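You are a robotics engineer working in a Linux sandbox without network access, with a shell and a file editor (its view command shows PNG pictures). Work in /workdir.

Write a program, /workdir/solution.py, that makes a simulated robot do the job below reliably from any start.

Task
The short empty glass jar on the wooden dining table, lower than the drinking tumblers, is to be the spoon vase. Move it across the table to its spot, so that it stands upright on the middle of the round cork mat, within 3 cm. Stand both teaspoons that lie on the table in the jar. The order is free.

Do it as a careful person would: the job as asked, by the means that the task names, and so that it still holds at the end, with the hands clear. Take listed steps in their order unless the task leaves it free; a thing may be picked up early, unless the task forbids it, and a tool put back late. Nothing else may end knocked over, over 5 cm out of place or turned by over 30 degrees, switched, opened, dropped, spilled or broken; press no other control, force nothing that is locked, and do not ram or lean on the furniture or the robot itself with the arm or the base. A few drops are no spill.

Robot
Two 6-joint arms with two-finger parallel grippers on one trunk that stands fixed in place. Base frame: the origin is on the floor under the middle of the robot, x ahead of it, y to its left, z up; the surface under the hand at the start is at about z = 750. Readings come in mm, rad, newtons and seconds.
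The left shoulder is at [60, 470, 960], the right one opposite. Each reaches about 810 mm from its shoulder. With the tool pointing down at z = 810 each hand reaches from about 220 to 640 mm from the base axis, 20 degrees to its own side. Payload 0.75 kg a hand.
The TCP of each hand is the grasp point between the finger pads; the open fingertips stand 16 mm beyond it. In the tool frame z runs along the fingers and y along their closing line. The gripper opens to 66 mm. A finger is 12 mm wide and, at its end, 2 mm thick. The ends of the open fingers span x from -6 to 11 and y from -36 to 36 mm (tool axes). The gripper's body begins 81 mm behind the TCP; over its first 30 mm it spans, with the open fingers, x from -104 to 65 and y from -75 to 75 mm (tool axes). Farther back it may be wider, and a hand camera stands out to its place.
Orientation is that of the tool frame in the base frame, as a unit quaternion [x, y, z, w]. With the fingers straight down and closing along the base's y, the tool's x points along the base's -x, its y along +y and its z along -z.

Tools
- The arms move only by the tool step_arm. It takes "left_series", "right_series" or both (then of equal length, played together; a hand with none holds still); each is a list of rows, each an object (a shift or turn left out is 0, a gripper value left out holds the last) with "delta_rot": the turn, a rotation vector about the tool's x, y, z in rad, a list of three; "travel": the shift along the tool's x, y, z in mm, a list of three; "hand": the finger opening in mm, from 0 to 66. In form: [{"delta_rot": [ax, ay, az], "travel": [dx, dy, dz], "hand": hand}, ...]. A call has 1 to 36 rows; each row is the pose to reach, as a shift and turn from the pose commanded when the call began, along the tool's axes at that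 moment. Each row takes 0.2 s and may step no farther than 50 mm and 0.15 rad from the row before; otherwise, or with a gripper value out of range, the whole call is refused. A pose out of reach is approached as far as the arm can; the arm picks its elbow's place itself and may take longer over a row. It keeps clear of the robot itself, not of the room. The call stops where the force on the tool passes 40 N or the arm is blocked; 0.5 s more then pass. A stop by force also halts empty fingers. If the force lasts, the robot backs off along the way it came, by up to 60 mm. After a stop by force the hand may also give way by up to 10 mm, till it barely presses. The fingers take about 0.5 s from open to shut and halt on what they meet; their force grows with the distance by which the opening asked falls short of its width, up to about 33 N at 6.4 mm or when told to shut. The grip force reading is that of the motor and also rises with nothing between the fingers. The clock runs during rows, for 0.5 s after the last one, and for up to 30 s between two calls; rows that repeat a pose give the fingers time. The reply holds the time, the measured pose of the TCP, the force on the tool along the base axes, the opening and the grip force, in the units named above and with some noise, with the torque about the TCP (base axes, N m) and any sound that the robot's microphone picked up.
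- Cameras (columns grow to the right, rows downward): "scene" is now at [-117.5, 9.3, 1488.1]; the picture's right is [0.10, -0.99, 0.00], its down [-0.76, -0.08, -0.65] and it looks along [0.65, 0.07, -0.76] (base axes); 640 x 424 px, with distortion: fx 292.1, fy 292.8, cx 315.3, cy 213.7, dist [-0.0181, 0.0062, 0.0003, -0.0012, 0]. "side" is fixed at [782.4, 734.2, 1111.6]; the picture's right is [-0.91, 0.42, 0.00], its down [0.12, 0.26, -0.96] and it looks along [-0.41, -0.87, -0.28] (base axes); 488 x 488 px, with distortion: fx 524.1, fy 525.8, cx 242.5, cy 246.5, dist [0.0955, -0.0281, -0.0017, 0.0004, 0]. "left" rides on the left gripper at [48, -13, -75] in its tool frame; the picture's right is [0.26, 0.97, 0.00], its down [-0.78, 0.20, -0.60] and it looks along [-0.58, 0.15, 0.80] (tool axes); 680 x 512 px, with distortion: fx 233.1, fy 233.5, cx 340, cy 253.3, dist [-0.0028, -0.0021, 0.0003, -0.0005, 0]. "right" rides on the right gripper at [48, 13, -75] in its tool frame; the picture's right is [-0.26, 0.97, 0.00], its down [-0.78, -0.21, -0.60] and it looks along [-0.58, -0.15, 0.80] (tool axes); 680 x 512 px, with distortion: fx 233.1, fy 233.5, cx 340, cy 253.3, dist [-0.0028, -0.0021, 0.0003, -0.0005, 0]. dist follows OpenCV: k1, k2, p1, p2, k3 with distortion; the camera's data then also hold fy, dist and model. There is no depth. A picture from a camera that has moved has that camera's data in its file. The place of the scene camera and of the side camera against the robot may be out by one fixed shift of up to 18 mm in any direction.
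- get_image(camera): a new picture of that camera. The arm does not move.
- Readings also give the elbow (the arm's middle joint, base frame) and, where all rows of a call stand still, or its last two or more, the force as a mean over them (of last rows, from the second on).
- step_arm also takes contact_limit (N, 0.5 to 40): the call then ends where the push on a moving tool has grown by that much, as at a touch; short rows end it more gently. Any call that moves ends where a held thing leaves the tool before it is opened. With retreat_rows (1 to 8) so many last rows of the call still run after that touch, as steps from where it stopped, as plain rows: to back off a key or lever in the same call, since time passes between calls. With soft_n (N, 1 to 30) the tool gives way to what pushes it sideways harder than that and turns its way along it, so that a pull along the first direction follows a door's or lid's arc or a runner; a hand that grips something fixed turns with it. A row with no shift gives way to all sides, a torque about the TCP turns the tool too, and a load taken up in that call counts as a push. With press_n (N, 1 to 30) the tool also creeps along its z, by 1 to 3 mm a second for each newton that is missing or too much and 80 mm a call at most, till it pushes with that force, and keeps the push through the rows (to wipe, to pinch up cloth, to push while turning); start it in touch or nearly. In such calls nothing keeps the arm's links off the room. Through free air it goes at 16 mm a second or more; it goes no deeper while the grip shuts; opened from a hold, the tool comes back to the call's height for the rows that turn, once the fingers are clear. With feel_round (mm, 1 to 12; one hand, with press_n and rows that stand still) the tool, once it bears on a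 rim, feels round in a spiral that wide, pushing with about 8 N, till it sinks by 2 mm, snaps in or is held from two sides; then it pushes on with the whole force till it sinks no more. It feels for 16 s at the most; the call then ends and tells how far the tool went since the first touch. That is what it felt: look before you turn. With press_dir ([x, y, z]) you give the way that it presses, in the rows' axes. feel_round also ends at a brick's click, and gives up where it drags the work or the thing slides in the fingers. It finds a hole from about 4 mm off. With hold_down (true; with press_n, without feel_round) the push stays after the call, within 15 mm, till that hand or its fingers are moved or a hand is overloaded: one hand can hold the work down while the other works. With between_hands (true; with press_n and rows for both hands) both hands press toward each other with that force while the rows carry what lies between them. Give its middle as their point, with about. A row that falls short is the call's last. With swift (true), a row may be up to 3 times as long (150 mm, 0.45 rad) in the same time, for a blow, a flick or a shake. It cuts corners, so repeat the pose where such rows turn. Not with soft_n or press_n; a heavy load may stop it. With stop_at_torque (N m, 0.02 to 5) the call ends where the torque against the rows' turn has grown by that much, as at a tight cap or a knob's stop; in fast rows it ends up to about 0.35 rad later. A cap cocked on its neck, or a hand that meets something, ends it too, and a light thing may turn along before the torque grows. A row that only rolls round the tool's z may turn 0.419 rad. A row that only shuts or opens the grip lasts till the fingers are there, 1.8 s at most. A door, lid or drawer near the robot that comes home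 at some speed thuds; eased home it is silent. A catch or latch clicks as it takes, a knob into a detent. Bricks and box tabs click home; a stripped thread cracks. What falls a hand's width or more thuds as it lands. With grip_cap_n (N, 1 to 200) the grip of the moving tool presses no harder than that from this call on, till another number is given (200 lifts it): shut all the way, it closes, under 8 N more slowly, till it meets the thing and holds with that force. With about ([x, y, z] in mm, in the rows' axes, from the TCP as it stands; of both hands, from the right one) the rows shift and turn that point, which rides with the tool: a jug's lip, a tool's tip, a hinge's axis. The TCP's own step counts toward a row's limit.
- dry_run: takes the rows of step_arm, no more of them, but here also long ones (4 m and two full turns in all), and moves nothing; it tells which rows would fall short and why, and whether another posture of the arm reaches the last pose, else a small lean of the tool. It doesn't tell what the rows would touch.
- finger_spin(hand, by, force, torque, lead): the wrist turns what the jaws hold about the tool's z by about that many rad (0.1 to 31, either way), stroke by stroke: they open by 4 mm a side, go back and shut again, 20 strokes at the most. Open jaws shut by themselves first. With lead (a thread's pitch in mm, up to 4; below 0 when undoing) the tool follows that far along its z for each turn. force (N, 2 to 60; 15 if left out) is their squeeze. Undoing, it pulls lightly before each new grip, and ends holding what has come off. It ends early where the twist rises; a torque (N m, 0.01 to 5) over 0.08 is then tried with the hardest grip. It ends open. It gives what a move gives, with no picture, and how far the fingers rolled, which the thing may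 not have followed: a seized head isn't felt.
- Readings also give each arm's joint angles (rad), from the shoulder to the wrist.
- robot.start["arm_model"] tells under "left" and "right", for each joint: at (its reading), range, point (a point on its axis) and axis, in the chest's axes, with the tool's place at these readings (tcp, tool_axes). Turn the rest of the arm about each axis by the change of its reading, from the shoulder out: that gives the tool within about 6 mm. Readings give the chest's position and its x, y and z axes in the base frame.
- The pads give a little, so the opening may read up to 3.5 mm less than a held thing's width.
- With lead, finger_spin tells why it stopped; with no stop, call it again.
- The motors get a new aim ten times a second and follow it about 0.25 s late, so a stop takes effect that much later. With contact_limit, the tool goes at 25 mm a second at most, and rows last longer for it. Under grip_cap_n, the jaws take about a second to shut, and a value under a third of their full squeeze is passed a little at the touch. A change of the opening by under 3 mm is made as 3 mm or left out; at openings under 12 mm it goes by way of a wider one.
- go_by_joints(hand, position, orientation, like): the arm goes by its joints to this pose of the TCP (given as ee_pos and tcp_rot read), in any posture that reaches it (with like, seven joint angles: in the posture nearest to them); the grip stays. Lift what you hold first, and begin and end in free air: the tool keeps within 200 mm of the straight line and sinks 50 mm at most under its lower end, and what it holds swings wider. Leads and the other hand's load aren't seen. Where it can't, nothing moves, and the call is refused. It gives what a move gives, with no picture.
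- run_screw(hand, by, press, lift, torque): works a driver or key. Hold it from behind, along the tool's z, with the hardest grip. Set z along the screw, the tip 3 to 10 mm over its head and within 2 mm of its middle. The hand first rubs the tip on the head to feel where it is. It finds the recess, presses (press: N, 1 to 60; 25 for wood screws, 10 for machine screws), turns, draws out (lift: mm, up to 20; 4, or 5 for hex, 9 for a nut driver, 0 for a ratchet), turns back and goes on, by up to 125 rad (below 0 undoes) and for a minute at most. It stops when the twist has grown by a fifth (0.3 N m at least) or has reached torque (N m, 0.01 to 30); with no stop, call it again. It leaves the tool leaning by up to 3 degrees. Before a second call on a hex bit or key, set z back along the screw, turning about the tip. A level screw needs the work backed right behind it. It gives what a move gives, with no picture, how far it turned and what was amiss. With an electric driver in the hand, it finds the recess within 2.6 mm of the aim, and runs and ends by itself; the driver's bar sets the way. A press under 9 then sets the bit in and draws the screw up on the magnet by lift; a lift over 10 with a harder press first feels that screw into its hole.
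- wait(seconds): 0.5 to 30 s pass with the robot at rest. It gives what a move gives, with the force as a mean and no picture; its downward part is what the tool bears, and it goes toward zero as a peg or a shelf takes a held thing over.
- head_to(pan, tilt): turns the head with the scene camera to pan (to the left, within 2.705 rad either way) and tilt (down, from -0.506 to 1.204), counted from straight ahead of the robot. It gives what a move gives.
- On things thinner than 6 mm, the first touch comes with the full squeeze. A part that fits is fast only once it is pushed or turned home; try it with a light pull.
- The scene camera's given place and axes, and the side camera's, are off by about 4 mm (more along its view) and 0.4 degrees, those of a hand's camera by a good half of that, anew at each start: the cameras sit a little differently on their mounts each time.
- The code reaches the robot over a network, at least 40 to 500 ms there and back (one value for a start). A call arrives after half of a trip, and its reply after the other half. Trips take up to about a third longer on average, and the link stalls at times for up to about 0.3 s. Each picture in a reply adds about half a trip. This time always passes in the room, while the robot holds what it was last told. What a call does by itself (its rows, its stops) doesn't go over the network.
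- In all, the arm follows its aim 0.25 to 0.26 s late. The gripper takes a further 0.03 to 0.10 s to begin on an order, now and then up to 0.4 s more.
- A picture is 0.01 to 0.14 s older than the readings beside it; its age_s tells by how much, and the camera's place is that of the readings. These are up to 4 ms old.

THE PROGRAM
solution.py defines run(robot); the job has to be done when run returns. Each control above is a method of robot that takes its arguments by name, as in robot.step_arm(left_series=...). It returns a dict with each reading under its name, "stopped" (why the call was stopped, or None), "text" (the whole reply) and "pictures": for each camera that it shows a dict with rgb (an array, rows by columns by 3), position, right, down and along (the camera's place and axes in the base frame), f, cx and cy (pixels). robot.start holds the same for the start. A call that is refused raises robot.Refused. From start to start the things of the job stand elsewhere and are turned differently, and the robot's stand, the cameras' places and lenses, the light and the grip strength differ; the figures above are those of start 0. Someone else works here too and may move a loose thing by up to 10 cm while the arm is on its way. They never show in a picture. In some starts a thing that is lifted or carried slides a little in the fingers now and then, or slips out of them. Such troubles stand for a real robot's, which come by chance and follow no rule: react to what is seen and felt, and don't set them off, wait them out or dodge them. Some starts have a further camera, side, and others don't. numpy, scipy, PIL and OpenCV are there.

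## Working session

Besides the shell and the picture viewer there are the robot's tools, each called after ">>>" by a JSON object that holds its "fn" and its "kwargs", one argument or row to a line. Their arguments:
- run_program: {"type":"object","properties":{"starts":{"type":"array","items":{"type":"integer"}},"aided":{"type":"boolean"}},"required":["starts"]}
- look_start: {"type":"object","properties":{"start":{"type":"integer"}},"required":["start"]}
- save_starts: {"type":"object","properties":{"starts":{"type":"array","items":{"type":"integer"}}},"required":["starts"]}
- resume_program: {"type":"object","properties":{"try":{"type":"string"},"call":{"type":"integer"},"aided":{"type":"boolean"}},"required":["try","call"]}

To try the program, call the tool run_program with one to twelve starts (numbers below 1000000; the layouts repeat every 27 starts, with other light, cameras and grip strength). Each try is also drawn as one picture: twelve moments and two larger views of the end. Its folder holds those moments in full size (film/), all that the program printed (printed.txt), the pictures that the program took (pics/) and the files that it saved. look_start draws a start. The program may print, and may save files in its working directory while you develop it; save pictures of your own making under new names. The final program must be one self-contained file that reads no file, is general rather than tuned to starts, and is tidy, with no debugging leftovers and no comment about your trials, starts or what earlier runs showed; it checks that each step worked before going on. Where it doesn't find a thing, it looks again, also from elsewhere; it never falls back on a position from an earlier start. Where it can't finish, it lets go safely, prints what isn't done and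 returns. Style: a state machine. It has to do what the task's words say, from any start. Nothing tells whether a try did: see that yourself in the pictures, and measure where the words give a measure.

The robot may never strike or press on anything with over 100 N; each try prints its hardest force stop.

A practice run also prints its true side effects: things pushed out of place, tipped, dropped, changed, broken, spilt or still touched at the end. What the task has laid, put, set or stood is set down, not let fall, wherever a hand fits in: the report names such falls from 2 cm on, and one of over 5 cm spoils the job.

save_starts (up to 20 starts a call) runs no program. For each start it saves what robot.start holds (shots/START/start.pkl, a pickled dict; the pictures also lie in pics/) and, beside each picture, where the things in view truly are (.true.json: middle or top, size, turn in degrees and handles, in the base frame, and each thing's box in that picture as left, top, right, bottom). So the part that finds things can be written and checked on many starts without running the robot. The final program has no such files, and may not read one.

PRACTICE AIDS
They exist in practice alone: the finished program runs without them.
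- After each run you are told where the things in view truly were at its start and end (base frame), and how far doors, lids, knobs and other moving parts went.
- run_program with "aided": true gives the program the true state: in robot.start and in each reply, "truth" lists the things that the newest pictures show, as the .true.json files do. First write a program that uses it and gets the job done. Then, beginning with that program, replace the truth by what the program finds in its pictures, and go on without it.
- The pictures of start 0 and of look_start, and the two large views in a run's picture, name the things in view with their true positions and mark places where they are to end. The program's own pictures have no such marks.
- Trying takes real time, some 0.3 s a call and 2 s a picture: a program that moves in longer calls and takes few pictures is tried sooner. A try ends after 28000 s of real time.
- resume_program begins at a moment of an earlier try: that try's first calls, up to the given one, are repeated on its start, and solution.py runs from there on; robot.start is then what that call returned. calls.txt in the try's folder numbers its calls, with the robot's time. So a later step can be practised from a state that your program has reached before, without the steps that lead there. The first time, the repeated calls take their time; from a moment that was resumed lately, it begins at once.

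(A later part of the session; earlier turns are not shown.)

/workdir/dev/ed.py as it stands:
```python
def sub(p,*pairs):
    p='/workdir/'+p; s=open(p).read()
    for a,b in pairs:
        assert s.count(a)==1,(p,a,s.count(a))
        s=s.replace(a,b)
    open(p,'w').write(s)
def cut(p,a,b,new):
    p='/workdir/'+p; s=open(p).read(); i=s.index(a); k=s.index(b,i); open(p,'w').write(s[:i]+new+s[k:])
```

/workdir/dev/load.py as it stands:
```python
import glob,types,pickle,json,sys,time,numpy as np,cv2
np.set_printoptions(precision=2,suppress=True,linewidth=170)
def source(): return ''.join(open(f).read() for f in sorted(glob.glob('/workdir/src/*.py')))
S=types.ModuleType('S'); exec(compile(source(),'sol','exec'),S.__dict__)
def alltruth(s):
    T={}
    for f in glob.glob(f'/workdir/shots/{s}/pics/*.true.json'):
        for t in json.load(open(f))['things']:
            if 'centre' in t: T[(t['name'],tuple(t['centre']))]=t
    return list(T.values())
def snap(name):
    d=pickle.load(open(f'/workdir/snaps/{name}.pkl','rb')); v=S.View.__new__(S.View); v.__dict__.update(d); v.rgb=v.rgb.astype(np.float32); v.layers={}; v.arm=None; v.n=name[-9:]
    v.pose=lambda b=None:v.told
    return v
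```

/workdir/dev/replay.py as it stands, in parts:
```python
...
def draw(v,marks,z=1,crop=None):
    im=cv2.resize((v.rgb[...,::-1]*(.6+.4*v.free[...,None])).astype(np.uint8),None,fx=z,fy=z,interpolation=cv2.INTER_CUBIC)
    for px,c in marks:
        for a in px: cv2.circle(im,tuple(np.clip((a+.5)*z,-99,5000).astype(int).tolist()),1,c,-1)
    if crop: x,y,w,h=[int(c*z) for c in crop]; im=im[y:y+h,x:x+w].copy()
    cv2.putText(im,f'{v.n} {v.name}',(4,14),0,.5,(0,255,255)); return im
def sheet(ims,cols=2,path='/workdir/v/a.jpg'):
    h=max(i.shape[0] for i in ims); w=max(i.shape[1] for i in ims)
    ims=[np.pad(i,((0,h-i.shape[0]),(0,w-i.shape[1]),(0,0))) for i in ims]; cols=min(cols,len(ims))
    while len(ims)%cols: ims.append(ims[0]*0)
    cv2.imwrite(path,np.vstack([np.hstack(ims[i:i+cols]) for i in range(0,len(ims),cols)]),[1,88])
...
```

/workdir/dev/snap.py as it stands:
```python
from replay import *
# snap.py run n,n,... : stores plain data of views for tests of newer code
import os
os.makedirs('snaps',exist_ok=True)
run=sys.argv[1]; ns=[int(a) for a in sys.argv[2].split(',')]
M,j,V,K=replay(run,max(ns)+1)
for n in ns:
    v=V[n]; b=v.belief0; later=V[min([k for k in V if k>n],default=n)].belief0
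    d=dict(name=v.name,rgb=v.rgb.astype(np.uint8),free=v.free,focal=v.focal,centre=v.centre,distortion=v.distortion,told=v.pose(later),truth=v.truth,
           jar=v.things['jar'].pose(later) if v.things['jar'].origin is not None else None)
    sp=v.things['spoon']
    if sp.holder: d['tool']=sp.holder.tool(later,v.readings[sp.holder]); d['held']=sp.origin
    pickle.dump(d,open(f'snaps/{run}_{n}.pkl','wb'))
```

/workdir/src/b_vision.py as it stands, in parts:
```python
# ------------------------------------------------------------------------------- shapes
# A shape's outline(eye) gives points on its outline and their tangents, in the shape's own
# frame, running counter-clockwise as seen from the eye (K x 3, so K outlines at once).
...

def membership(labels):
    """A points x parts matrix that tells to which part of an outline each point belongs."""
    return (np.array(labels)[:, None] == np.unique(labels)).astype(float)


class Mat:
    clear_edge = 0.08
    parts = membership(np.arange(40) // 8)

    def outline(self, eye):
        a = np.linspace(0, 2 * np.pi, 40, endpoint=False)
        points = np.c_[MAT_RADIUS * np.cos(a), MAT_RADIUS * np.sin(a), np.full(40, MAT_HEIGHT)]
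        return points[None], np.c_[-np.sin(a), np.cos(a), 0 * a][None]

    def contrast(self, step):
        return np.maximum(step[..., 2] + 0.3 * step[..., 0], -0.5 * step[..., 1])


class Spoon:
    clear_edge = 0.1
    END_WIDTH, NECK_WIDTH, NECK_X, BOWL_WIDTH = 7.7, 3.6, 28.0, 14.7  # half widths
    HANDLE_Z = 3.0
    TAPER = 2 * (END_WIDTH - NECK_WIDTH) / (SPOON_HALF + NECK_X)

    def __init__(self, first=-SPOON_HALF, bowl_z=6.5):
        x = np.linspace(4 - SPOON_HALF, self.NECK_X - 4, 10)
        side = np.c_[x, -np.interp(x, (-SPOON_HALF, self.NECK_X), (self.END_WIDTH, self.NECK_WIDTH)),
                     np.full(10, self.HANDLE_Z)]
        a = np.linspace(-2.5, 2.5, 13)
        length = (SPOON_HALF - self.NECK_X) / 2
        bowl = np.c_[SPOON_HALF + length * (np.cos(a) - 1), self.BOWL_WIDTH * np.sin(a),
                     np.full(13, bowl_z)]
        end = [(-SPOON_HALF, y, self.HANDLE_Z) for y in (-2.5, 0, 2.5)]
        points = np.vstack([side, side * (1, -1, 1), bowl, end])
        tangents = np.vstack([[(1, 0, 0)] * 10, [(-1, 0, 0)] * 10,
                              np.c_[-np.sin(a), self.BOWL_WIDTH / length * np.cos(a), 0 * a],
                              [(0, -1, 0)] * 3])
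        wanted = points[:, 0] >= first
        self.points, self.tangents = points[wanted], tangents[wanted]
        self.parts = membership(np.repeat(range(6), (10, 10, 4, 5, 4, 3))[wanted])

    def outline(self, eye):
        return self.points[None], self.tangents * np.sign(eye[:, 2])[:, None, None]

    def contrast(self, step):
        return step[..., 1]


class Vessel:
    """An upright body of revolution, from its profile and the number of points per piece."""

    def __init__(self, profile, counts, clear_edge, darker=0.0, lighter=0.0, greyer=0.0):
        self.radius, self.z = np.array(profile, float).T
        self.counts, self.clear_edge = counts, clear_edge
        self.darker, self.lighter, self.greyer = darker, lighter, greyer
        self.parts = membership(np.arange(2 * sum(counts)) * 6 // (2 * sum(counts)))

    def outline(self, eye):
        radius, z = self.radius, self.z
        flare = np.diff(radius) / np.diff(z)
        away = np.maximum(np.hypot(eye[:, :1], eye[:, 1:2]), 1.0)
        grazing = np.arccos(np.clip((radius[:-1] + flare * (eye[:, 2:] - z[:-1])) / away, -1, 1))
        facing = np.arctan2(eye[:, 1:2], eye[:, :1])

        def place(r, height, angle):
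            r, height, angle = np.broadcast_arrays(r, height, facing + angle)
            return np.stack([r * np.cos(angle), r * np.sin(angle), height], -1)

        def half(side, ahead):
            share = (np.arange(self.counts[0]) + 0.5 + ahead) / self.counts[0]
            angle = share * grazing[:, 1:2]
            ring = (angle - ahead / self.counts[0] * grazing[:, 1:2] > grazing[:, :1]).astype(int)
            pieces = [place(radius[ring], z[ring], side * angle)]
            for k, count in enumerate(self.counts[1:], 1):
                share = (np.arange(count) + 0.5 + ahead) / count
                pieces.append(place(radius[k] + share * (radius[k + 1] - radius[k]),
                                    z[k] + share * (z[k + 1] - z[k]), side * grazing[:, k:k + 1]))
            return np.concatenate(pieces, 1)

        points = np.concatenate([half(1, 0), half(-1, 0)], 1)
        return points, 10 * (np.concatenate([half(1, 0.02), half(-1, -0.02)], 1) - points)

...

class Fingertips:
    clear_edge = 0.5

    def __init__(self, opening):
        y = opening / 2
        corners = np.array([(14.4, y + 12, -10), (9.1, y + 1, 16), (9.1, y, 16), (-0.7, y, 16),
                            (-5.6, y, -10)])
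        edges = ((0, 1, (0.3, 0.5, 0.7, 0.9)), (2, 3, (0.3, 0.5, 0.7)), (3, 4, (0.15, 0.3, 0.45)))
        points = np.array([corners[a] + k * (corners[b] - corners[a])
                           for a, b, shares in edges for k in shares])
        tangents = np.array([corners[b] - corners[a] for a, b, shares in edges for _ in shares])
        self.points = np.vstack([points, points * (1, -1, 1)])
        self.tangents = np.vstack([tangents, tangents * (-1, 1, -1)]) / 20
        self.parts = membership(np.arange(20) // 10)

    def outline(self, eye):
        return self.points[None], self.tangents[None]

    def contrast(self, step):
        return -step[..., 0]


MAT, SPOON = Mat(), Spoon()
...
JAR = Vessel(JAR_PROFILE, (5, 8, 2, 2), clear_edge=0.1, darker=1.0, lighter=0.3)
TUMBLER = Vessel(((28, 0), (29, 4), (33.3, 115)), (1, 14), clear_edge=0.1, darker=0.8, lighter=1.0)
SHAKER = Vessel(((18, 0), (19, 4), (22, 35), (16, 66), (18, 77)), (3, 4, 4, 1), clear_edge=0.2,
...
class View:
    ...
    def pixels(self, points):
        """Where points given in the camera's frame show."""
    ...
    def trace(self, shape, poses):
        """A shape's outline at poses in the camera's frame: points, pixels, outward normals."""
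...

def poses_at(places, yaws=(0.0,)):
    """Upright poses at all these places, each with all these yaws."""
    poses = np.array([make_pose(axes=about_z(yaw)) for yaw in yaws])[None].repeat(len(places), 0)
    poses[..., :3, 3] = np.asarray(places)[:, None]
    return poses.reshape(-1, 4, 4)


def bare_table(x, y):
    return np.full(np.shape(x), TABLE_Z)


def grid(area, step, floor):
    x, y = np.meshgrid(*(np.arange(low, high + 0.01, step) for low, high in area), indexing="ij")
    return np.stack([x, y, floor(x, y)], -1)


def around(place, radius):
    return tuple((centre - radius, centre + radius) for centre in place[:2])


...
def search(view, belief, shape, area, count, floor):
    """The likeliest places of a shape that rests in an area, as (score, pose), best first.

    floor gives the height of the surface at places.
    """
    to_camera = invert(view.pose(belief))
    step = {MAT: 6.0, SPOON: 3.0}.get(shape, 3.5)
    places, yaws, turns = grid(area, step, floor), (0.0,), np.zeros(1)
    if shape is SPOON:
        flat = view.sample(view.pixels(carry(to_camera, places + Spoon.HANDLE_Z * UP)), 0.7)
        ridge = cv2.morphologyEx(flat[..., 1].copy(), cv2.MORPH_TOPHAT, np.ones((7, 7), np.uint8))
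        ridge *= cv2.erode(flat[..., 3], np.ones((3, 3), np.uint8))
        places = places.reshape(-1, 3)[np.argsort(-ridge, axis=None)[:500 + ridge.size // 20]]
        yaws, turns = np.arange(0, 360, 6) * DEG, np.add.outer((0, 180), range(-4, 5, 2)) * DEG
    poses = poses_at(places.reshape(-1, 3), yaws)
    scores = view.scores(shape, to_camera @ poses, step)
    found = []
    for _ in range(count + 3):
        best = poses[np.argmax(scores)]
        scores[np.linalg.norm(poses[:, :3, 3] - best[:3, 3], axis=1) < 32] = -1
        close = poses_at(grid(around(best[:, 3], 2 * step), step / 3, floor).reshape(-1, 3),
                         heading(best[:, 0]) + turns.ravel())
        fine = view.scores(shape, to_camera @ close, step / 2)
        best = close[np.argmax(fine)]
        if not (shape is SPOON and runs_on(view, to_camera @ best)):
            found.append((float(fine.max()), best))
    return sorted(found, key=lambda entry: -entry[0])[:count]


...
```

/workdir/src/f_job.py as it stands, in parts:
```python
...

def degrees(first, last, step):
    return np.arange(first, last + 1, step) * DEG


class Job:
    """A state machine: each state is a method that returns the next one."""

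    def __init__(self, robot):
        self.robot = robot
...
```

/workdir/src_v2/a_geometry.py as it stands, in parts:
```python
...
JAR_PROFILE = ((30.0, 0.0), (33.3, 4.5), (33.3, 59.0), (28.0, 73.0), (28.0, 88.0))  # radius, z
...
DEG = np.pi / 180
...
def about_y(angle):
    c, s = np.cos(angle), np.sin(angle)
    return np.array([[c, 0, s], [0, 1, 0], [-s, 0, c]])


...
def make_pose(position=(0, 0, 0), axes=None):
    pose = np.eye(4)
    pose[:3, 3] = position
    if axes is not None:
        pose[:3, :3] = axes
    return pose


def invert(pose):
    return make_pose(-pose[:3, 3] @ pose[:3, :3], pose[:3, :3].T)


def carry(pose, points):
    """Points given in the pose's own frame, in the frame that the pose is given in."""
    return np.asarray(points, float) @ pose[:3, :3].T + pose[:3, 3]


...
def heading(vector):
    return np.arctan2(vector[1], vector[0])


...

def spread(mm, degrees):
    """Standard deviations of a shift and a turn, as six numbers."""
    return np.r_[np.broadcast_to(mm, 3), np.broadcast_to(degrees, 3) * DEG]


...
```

```bash
cd /workdir; for s in 34 37 35 38; do grep -B9 -A6 -m2 -E "STOPPED" runs/013_start$s/log.txt | grep -v search | sed 's/  */ /g; s/\[ /[/g' | cut -c1-130; echo; done
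```

```text
 121.3 #51 move r [622 -282 865] miss [-0.2 0.4 0.9] rot0.5 lag [-4 50 -2 9 7 0] w66.0
 121.3 #52 track right jar True q0.84 v0.74 at [635.7 -288.7 794. ] err [-1.3 3.3 -0. ] 
 122.6 #53 move r [627 -283 854] miss [0.3 -0.7 1.2] rot0.3 lag [4 5 18 3 0 4] w66.0
 124.0 #54 move r [634 -287 841] miss [-0.5 -0.5 0.8] rot0.2 lag [3 7 14 10 3 -6] w66.0
 125.3 #55 grip right 0.0 56.4
 125.3 #55 STATE carry_jar
 126.7 #56 move r [632 -288 866] miss [3.8 -0.5 8.3] rot0.9 lag [4 53 21 0 -5 12] w56.4
 127.6 #57 move r [636 -288 874] miss [-0.4 -0.5 0.6] rot0.5 lag [4 56 14 13 -2 -3] w56.4
 130.8 #58 STOPPED stopped in row 11 (right hand): the held thing left the tool; the commanded pose is now the measured one
 130.8 #58 SETBACK the right arm stopped in row 11 (right hand): the held thing left the tool; the commanded pose is now the measu
 130.8 #58 STATE let_go
 133.9 #60 grip right 66.0 65.8
 135.2 #61 move r [486 -219 917] miss [-2.2 0.5 -7.8] rot1.4 lag [-8 21 -1 -19 -12 18] w65.8
 137.0 #62 move r [452 -222 987] miss [1.6 -0.3 -6.3] rot0.7 lag [-5 20 0 -16 -9 13] w65.8
 137.0 #62 STATE survey

 79.3 #29 track right jar True q0.94 v1.00 at [448.8 -381.2 794.2] err [2.8 -0.2 0.2] 
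 80.9 #30 move r [444 -385 871] miss [-0.4 -0.6 -0.2] rot0.3 lag [-2 -2 4 -2 0 -4] w66.1
 80.9 #31 track right jar True q0.91 v1.00 at [449. -381. 794.2] err [3. -0. 0.2] 
 82.9 #32 move r [447 -384 858] miss [-0.2 0.4 0.4] rot0.1 lag [-3 0 4 -7 4 1] w66.1
 84.4 #33 move r [449 -380 843] miss [0.4 -0.3 -0.2] rot0.2 lag [-3 -1 4 -11 9 5] w66.1
 85.9 #34 grip right 0.0 56.3
 85.9 #34 STATE carry_jar
 87.4 #35 move r [446 -382 872] miss [3. 0.7 2.7] rot0.9 lag [2 36 14 -4 6 -2] w56.3
 90.4 #36 STOPPED stopped in row 9 (right hand): the held thing left the tool; the commanded pose is now the measured one
 90.4 #36 SETBACK the right arm stopped in row 9 (right hand): the held thing left the tool; the commanded pose is now the measure
 90.4 #36 STATE let_go
 93.8 #38 grip right 66.0 65.8
 95.3 #39 move r [435 -272 915] miss [-0.4 -0. -5.5] rot0.5 lag [4 22 9 -2 2 5] w65.8
 97.4 #40 move r [421 -286 993] miss [0.6 1.3 -5.4] rot0.7 lag [-1 19 14 10 -1 -8] w65.8
 97.4 #40 STATE survey

 150.4 #61 track right spoon True q1.00 v0.58 at [422.1 -307.4 753.5] err [1.1 -1.4 0.5] yaw -0.4 
 152.5 #62 move r [369 -294 788] miss [-0.2 0.2 2.7] rot0.5 lag [-5 1 1 3 -1 -4] w40.1
 152.5 #63 track right spoon True q1.00 v0.56 at [422.2 -307.1 753.5] err [1.2 -1.1 0.5] yaw -0.4 
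 154.3 #64 move r [369 -291 776] miss [-0.3 -2. -0.8] rot0.5 lag [-4 -1 1 2 1 -9] w40.1
 155.5 #65 move r [367 -294 770] miss [1.6 0.4 1.8] rot0.6 lag [-4 4 1 5 9 -5] w40.1
 156.7 #66 move r [369 -293 767] miss [-0.3 -0.7 -1.3] rot0.8 lag [-2 1 1 2 11 -3] w40.1
 157.9 #67 move r [370 -293 767] miss [-1.5 -0.7 -4. ] rot0.8 lag [2 -10 0 -5 15 5] w40.8
 159.1 #68 touch True [-1.5 -0.7 -0.4]
 160.8 #69 grip right 0.0 13.6
 163.2 #70 STOPPED stopped in row 6 (right hand): the held thing left the tool; the commanded pose is now the measured one
 163.2 #70 SETBACK the right arm stopped in row 6 (right hand): the held thing left the tool; the commanded pose is now the measur
 163.2 #70 STATE let_go
 166.5 #72 grip right 26.0 25.8
 168.1 #73 move r [373 -294 871] miss [-2.7 -0.6 -2.9] rot0.8 lag [0 28 8 5 -7 -8] w25.8
 170.3 #74 move r [378 -295 953] miss [-1.7 -0. -5.3] rot0.8 lag [1 24 6 3 -4 -2] w25.8
 170.3 #74 STATE survey
--
 199.1 #83 move r [358 -294 790] miss [0.2 -1.1 0.8] rot0.7 lag [-4 -11 -3 3 -4 -1] w40.1
 199.1 #84 track right spoon True q1.00 v0.53 at [412.1 -308.6 753.5] err [2.1 -1.6 0.5] yaw 0.1 
 201.0 #85 move r [361 -294 775] miss [-2.1 -1.4 -0.3] rot0.8 lag [1 -10 8 -2 1 0] w40.1
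 202.2 #86 move r [362 -294 772] miss [-3.1 -1.8 -0.9] rot0.7 lag [-2 -10 -5 5 0 2] w40.1
 203.3 #87 move r [360 -295 769] miss [-1.3 -0.5 -1. ] rot0.5 lag [-2 -13 -4 3 0 -5] w40.1
 204.5 #88 move r [359 -294 767] miss [-0.7 -0.9 -2.3] rot0.6 lag [-2 -20 -4 -5 6 2] w40.8
 205.7 #89 move r [360 -295 767] miss [-0.9 -0.5 -4. ] rot0.5 lag [-2 -31 -4 3 11 11] w40.5
 206.9 #90 touch True [-0.7 -0.4 -0.4]
 208.5 #91 grip right 0.0 13.6
 210.7 #92 STOPPED stopped in row 5 (right hand): the held thing left the tool; the commanded pose is now the measured one
 210.7 #92 SETBACK the right arm stopped in row 5 (right hand): the held thing left the tool; the commanded pose is now the measur
 210.7 #92 STATE let_go
 214.0 #94 grip right 26.0 25.8
 215.6 #95 move r [367 -295 866] miss [-2.7 -0.2 -3.9] rot0.8 lag [1 25 8 2 -4 1] w25.8
 217.8 #96 move r [370 -296 947] miss [-0.9 0.2 -3.9] rot0.8 lag [1 22 12 3 -6 -7] w25.8
 217.8 #96 STATE survey

 76.8 #29 track right jar True q0.88 v0.94 at [620.6 -343.5 794.1] err [-13.4 -5.5 0.1] 
 78.2 #30 move r [612 -347 870] miss [0.2 -1.1 -0.5] rot0.3 lag [0 4 18 -2 4 -3] w66.0
 78.2 #31 track right jar True q0.87 v0.91 at [620.4 -343.5 794.1] err [-13.6 -5.5 0.1] 
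 80.1 #32 move r [617 -345 858] miss [-1.3 -0.7 -0.4] rot0.5 lag [-2 7 14 -3 4 0] w66.0
 81.5 #33 move r [619 -342 843] miss [0.5 -1.2 0.4] rot0.3 lag [-2 6 13 -2 9 -2] w66.0
 83.0 #34 grip right 0.0 55.6
 83.0 #34 STATE carry_jar
 84.4 #35 move r [618 -346 871] miss [1.4 1.7 4. ] rot0.7 lag [0 49 13 0 2 -1] w56.2
 85.6 #36 STOPPED stopped in row 1 (right hand): the held thing left the tool; the commanded pose is now the measured one
 85.6 #36 SETBACK the right arm stopped in row 1 (right hand): the held thing left the tool; the commanded pose is now the measure
 85.6 #36 STATE let_go
 88.9 #38 grip right 66.0 65.8
 90.3 #39 move r [609 -350 914] miss [-1.8 0.5 -11.9] rot1.0 lag [3 25 -7 -4 3 1] w65.8
 92.2 #40 move r [589 -361 997] miss [0.3 0.9 -11.4] rot1.4 lag [4 21 13 -4 -7 1] w65.8
 92.2 #40 STATE survey
```

View /workdir/runs/013_start37/film.png

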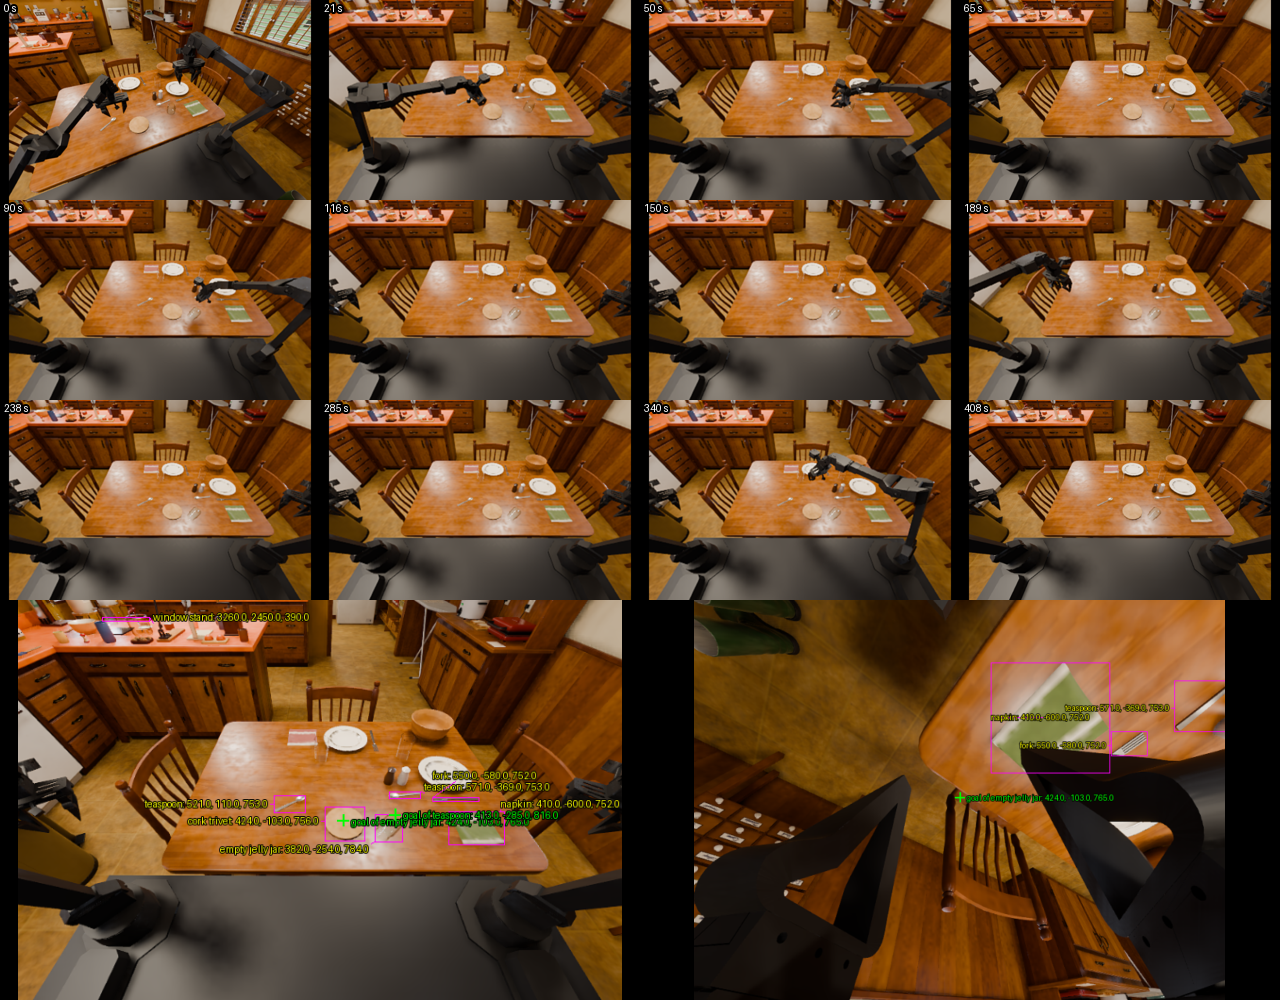

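```bash
cd /workdir && python3 - <<'E'
import pickle,numpy as np,glob,re,sys
sys.path.insert(0,'dev')
from load import *
for s,n in ((34,58),(37,36),(38,36),(35,70)):
    st,L=pickle.load(open(f'runs/013_start{s}/log.pkl','rb'))
    for m in (n-1,n,n+1):
        c,k,r=L[m-1]; z=S.Rotation.from_quat(r['right_tcp_rot']).as_matrix()[:,2]
        print(s,m,c,r['t'],r['right_ee_pos'],'az',round(S.heading(z)/S.DEG),'tilt',round(np.arccos(-z[2])/S.DEG),r['right_contact_force'],r['right_grip_width'],r['right_finger_force'],[l for l in r['text'].split('\n') if 'sound' in l or 'heard' in l])
    J=[(m,t['centre'],t.get('yaw'),t.get('size')) for m,(c,k,r) in enumerate(L,1) if isinstance(r,dict) for t in r.get('truth',[]) if 'jelly' in t['name'] and m>n-3][:3]; print('  ',J)
print([t for c,k,r in pickle.load(open(f'runs/013_start37/log.pkl','rb'))[1][40:44] for t in r.get('truth',[]) if 'jelly' in t['name']][:1])
E
grep -h "get_image" runs/013_start37/calls.txt | sed -n 10,24p | tr '\n' ';'; grep -h "get_image" runs/013_start34/calls.txt | sed -n 18,30p | tr '\n' ';'
```

```text
34 57 step_arm 127.6 [637.7, -284.4, 875.5] az -28 tilt 47 [-1.9, -0.5, -10.6] 56.4 33.4 []
34 58 step_arm 130.8 [503.4, -212.5, 884.9] az 5 tilt 47 [-4.2, -4.9, 0.2] 0.0 26.0 []
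34 59 wait 132.3 [503.6, -212.4, 885.1] az 5 tilt 47 [-3.4, -4.0, -0.3] 0.0 26.2 []
   [(56, [634.0, -292.0, 818.0], -95.0, [68.0, 66.0, 88.0]), (57, [639.0, -293.0, 826.0], -94.0, [68.0, 66.0, 88.0]), (58, [536.0, -318.0, 784.0], -8.0, [68.0, 66.0, 88.0])]
37 35 step_arm 87.4 [442.5, -381.1, 872.2] az 48 tilt 23 [-2.7, 1.2, -12.4] 56.3 31.9 []
37 36 step_arm 90.4 [437.7, -266.4, 876.3] az 47 tilt 23 [0.6, 1.1, -0.2] 0.0 22.7 []
37 37 wait 92.1 [437.7, -266.5, 876.3] az 47 tilt 23 [0.2, 0.9, -1.1] 0.0 23.5 []
   [(34, [446.0, -381.0, 794.0], -69.0, [68.0, 66.0, 88.0]), (35, [442.0, -382.0, 823.0], -69.0, [68.0, 66.0, 88.0]), (36, [382.0, -254.0, 784.0], -132.0, [68.0, 66.0, 88.0])]
38 35 step_arm 84.4 [630.1, -345.8, 881.9] az 26 tilt 34 [-2.1, -0.2, -9.7] 56.2 0.0 []
38 36 step_arm 85.6 [630.3, -343.4, 883.5] az 26 tilt 35 [-3.1, -0.2, -0.7] 0.0 25.9 []
38 37 wait 87.3 [630.4, -343.4, 883.6] az 26 tilt 35 [-2.8, 0.8, 0.6] 0.0 25.8 []
   [(34, [634.0, -337.0, 794.0], 57.0, [68.0, 66.0, 88.0]), (35, [627.0, -350.0, 801.0], 54.0, [68.0, 66.0, 88.0]), (36, [632.0, -331.0, 794.0], 55.0, [68.0, 66.0, 88.0])]
35 69 step_arm 160.8 [368.6, -296.7, 767.5] az 160 tilt 5 [-5.0, -5.3, 13.3] 13.6 21.1 []
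35 70 step_arm 163.2 [367.6, -295.1, 835.5] az 163 tilt 5 [1.1, 0.3, 0.8] 0.0 13.7 []
35 71 wait 164.9 [367.6, -295.1, 835.4] az 163 tilt 5 [1.1, 0.9, 0.3] 0.0 13.5 []
   [(68, [525.0, -8.0, 806.0], 117.0, [68.0, 66.0, 88.0]), (69, [525.0, -8.0, 806.0], 117.0, [68.0, 66.0, 88.0]), (70, [525.0, -8.0, 806.0], 117.0, [68.0, 66.0, 88.0])]
[{'name': 'empty jelly jar', 'centre': [382.0, -254.0, 784.0], 'size': [68.0, 66.0, 88.0], 'yaw': -132.0, 'tilt': 89, 'foot_top_z': [739.0, 829.0]}]
27 77.3 s get_image;29 79.5 s get_image;31 81.1 s get_image;42 101.7 s get_image;44 109.1 s get_image;47 119.5 s get_image;50 127.9 s get_image;53 136.6 s get_image;56 145.8 s get_image;59 156.7 s get_image;61 163.2 s get_image;63 170.2 s get_image;66 180.7 s get_image;69 189.0 s get_image;72 197.7 s get_image;64 142.6 s get_image;66 149.2 s get_image;69 159.1 s get_image;72 166.9 s get_image;75 175.1 s get_image;78 183.6 s get_image;81 194.0 s get_image;83 200.2 s get_image;85 206.8 s get_image;88 216.8 s get_image;91 224.5 s get_image;94 232.7 s get_image;97 241.2 s get_image;
```

```bash
cd /workdir && (python3 dev/snap.py 013_start37 42,44,47,53,59 & python3 dev/snap.py 013_start34 64,66,69,75,81; wait) 2>&1 | tail -1; cat > /tmp/t.py <<'E'
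import sys; sys.path.insert(0,'/workdir/dev')
from replay import *
ims=[]
for run,ns,c0 in (('013_start37',(42,44,47,53,59),(382,-254,784)),('013_start34',(64,66,69,75,81),(536,-318,784))):
    for n in ns:
        v=snap(f'{run}_{n}'); c=v.pixels(S.carry(S.invert(v.told),c0)); r=35 if v.name=='scene' else 60
        if 0<c[0]<680 and 0<c[1]<512: ims.append(draw(v,[],160/r,(max(c[0]-r,0),max(c[1]-r,0),2*r,2*r)))
sheet(ims,4)
E
python3 /tmp/t.py
```

```text
Setback: no jar is to be seen.
```

View /workdir/v/a.jpg

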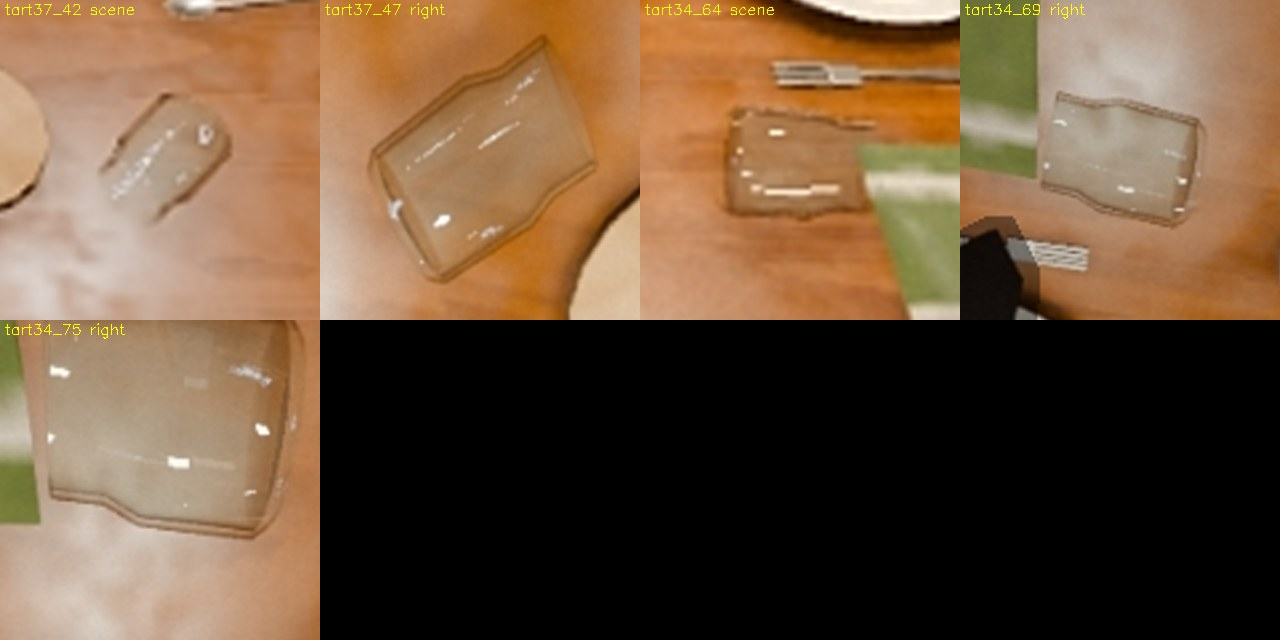

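```bash
cd /workdir && cp -r src src_v3 && python3 - <<'E'
import sys; sys.path.insert(0,'/workdir/dev')
from ed import *
sub('src/f_job.py',('''def degrees(first, last, step):
    return np.arange(first, last + 1, step) * DEG


''',''))
sub('src/a_geometry.py',('''def spread(mm, degrees):
    """Standard deviations of a shift and a turn, as six numbers."""
    return np.r_[np.broadcast_to(mm, 3), np.broadcast_to(degrees, 3) * DEG]
''','''def degrees(first, last, step):
    return np.arange(first, last + 1, step) * DEG


def spread(mm, deg):
    """Standard deviations of a shift and a turn, as six numbers."""
    return np.r_[np.broadcast_to(mm, 3), np.broadcast_to(deg, 3) * DEG]
'''))
p='src/b_vision.py'
cut(p,"# A shape's outline(eye)","def membership","\n")
sub(p,('''class Mat:
    clear_edge = 0.08
''','''class Shape:
    """What a thing looks like.

    outline(eye) gives points on its outline and their tangents, in the shape's own frame,
    running counter-clockwise as seen from the eye (K x 3, so K outlines at once).
    contrast(step) tells how much a step in (light, steel, cork), inside less outside, is
    its edge; from clear_edge on it stands out. It is searched for on a grid of places and
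    yaws, and a find is refined by turns.
    """

    clear_edge, grid_step, yaws, turns = 0.1, 3.5, np.zeros(1), np.zeros(1)


class Mat(Shape):
    clear_edge, grid_step = 0.08, 6.0
'''),
('''class Spoon:
    clear_edge = 0.1
''','''class Spoon(Shape):
    grid_step, yaws, turns = 3.0, degrees(0, 354, 6), np.r_[degrees(-4, 4, 2), degrees(176, 184, 2)]
'''),
("class Vessel:","class Vessel(Shape):"),("class Fingertips:","class Fingertips(Shape):"),
('''            angle = share * grazing[:, 1:2]
            ring = (angle - ahead / self.counts[0] * grazing[:, 1:2] > grazing[:, :1]).astype(int)
            pieces = [place(radius[ring], z[ring], side * angle)]
''','''            angle = lowest + share * (grazing[:, 1:2] - lowest)
            pieces = [place(radius[ring], z[ring], side * angle)]
'''),
('''        facing = np.arctan2(eye[:, 1:2], eye[:, :1])
''','''        facing = np.arctan2(eye[:, 1:2], eye[:, :1])
        lowest = np.pi * (eye[:, 2:] < 0)  # where the outline crosses the foot's rim
        reach = (np.arange(self.counts[0]) + 0.5) / self.counts[0] * np.abs(grazing[:, 1:2] - lowest)
        ring = (reach > np.abs(grazing[:, :1] - lowest)).astype(int)
'''),
('''class Fingertips(Shape):''','''class FallenVessel(Vessel):
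    """The same on its side, with its mouth towards x."""

    grid_step, yaws, turns = 6.0, degrees(0, 348, 12), np.r_[degrees(-8, 8, 2), degrees(172, 188, 2)]

    @functools.cached_property
    def foot(self):
        return make_pose((-self.z[-1] / 2, 0, self.radius.max()), about_y(np.pi / 2))

    def outline(self, eye):
        points, tangents = super().outline(carry(invert(self.foot), eye))
        return carry(self.foot, points), tangents @ self.foot[:3, :3].T


class Fingertips(Shape):'''),
("TUMBLER = Vessel","FALLEN_JAR = FallenVessel(JAR_PROFILE, (3, 7, 3, 3), clear_edge=0.1, darker=1.0, lighter=0.3)\nTUMBLER = Vessel"),
('''    step = {MAT: 6.0, SPOON: 3.0}.get(shape, 3.5)
    places, yaws, turns = grid(area, step, floor), (0.0,), np.zeros(1)
''','''    step = shape.grid_step
    places = grid(area, step, floor)
'''),
('''        yaws, turns = np.arange(0, 360, 6) * DEG, np.add.outer((0, 180), range(-4, 5, 2)) * DEG
''',''),("places.reshape(-1, 3), yaws)","places.reshape(-1, 3), shape.yaws)"),("turns.ravel())","shape.turns)"),
("def poses_at(places, yaws=(0.0,)):","def poses_at(places, yaws):"))
E
cat > dev/t_fallen.py <<'E'
from replay import *
ims=[]
for run,ns,c0 in (('013_start37',(42,47),(382,-254,784)),('013_start34',(64,69,75),(536,-318,784))):
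    for n in ns:
        v=snap(f'{run}_{n}'); c=v.pixels(S.carry(S.invert(v.told),c0)); r=35 if v.name=='scene' else 70; t0=time.time()
        area=S.WORK_AREA if v.name=='scene' else S.around(c0,130)
        F=S.search(v,None,S.FALLEN_JAR,area,3,S.bare_table); t=time.time()-t0; U=S.search(v,None,S.JAR,area,2,S.bare_table)
        print(run,n,v.name,*[f'{s:.2f}@{p[0,3]:.0f},{p[1,3]:.0f},{S.heading(p[:,0])/S.DEG:.0f}' for s,p in F],'| up',*[f'{s:.2f}@{p[0,3]:.0f},{p[1,3]:.0f}' for s,p in U],f'{t:.1f}s')
        ims.append(draw(v,[(v.trace(S.FALLEN_JAR,(S.invert(v.told)@F[0][1])[None])[1][0],(0,255,0))],140/r,(max(c[0]-r,0),max(c[1]-r,0),2*r,2*r)))
sheet(ims,5)
for name in ('012_start27_71','010_start32_107','010_start32_109','010_start32_111','010_start29_53'):
    v=snap(name); print(name,v.name,*[f'{S.search(v,None,sh,S.around(v.jar[:,3],80),1,lambda x,y:S.bare_table(x,y)+12)[0][0]:.2f}' for sh in (S.JAR,S.FALLEN_JAR)])
E
python3 dev/t_fallen.py
```

```text
013_start37 42 scene 0.74@658,564,-142 0.73@596,568,-136 0.69@442,558,-126 | up 0.65@660,565 0.58@391,566 5.5s
013_start37 47 right 0.47@384,-252,136 0.28@428,-224,-158 0.28@332,-282,124 | up 0.26@390,-266 0.20@474,-197 0.7s
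013_start34 64 scene 0.50@336,520,-84 0.50@274,-402,-58 0.49@280,-212,92 | up 0.43@590,-116 0.38@245,-368 5.6s
013_start34 69 right 0.67@534,-320,-94 0.55@572,-430,90 0.48@572,-400,88 | up 0.26@570,-184 0.22@533,-306 0.7s
013_start34 75 right 0.47@536,-320,-96 0.38@538,-412,-84 0.34@494,-412,-88 | up 0.21@504,-395 0.20@523,-245 0.7s
012_start27_71 left 0.68 0.46
010_start32_107 left 0.70 0.56
010_start32_109 right 0.70 0.48
010_start32_111 scene 0.62 0.58
010_start29_53 scene 0.66 0.59
```

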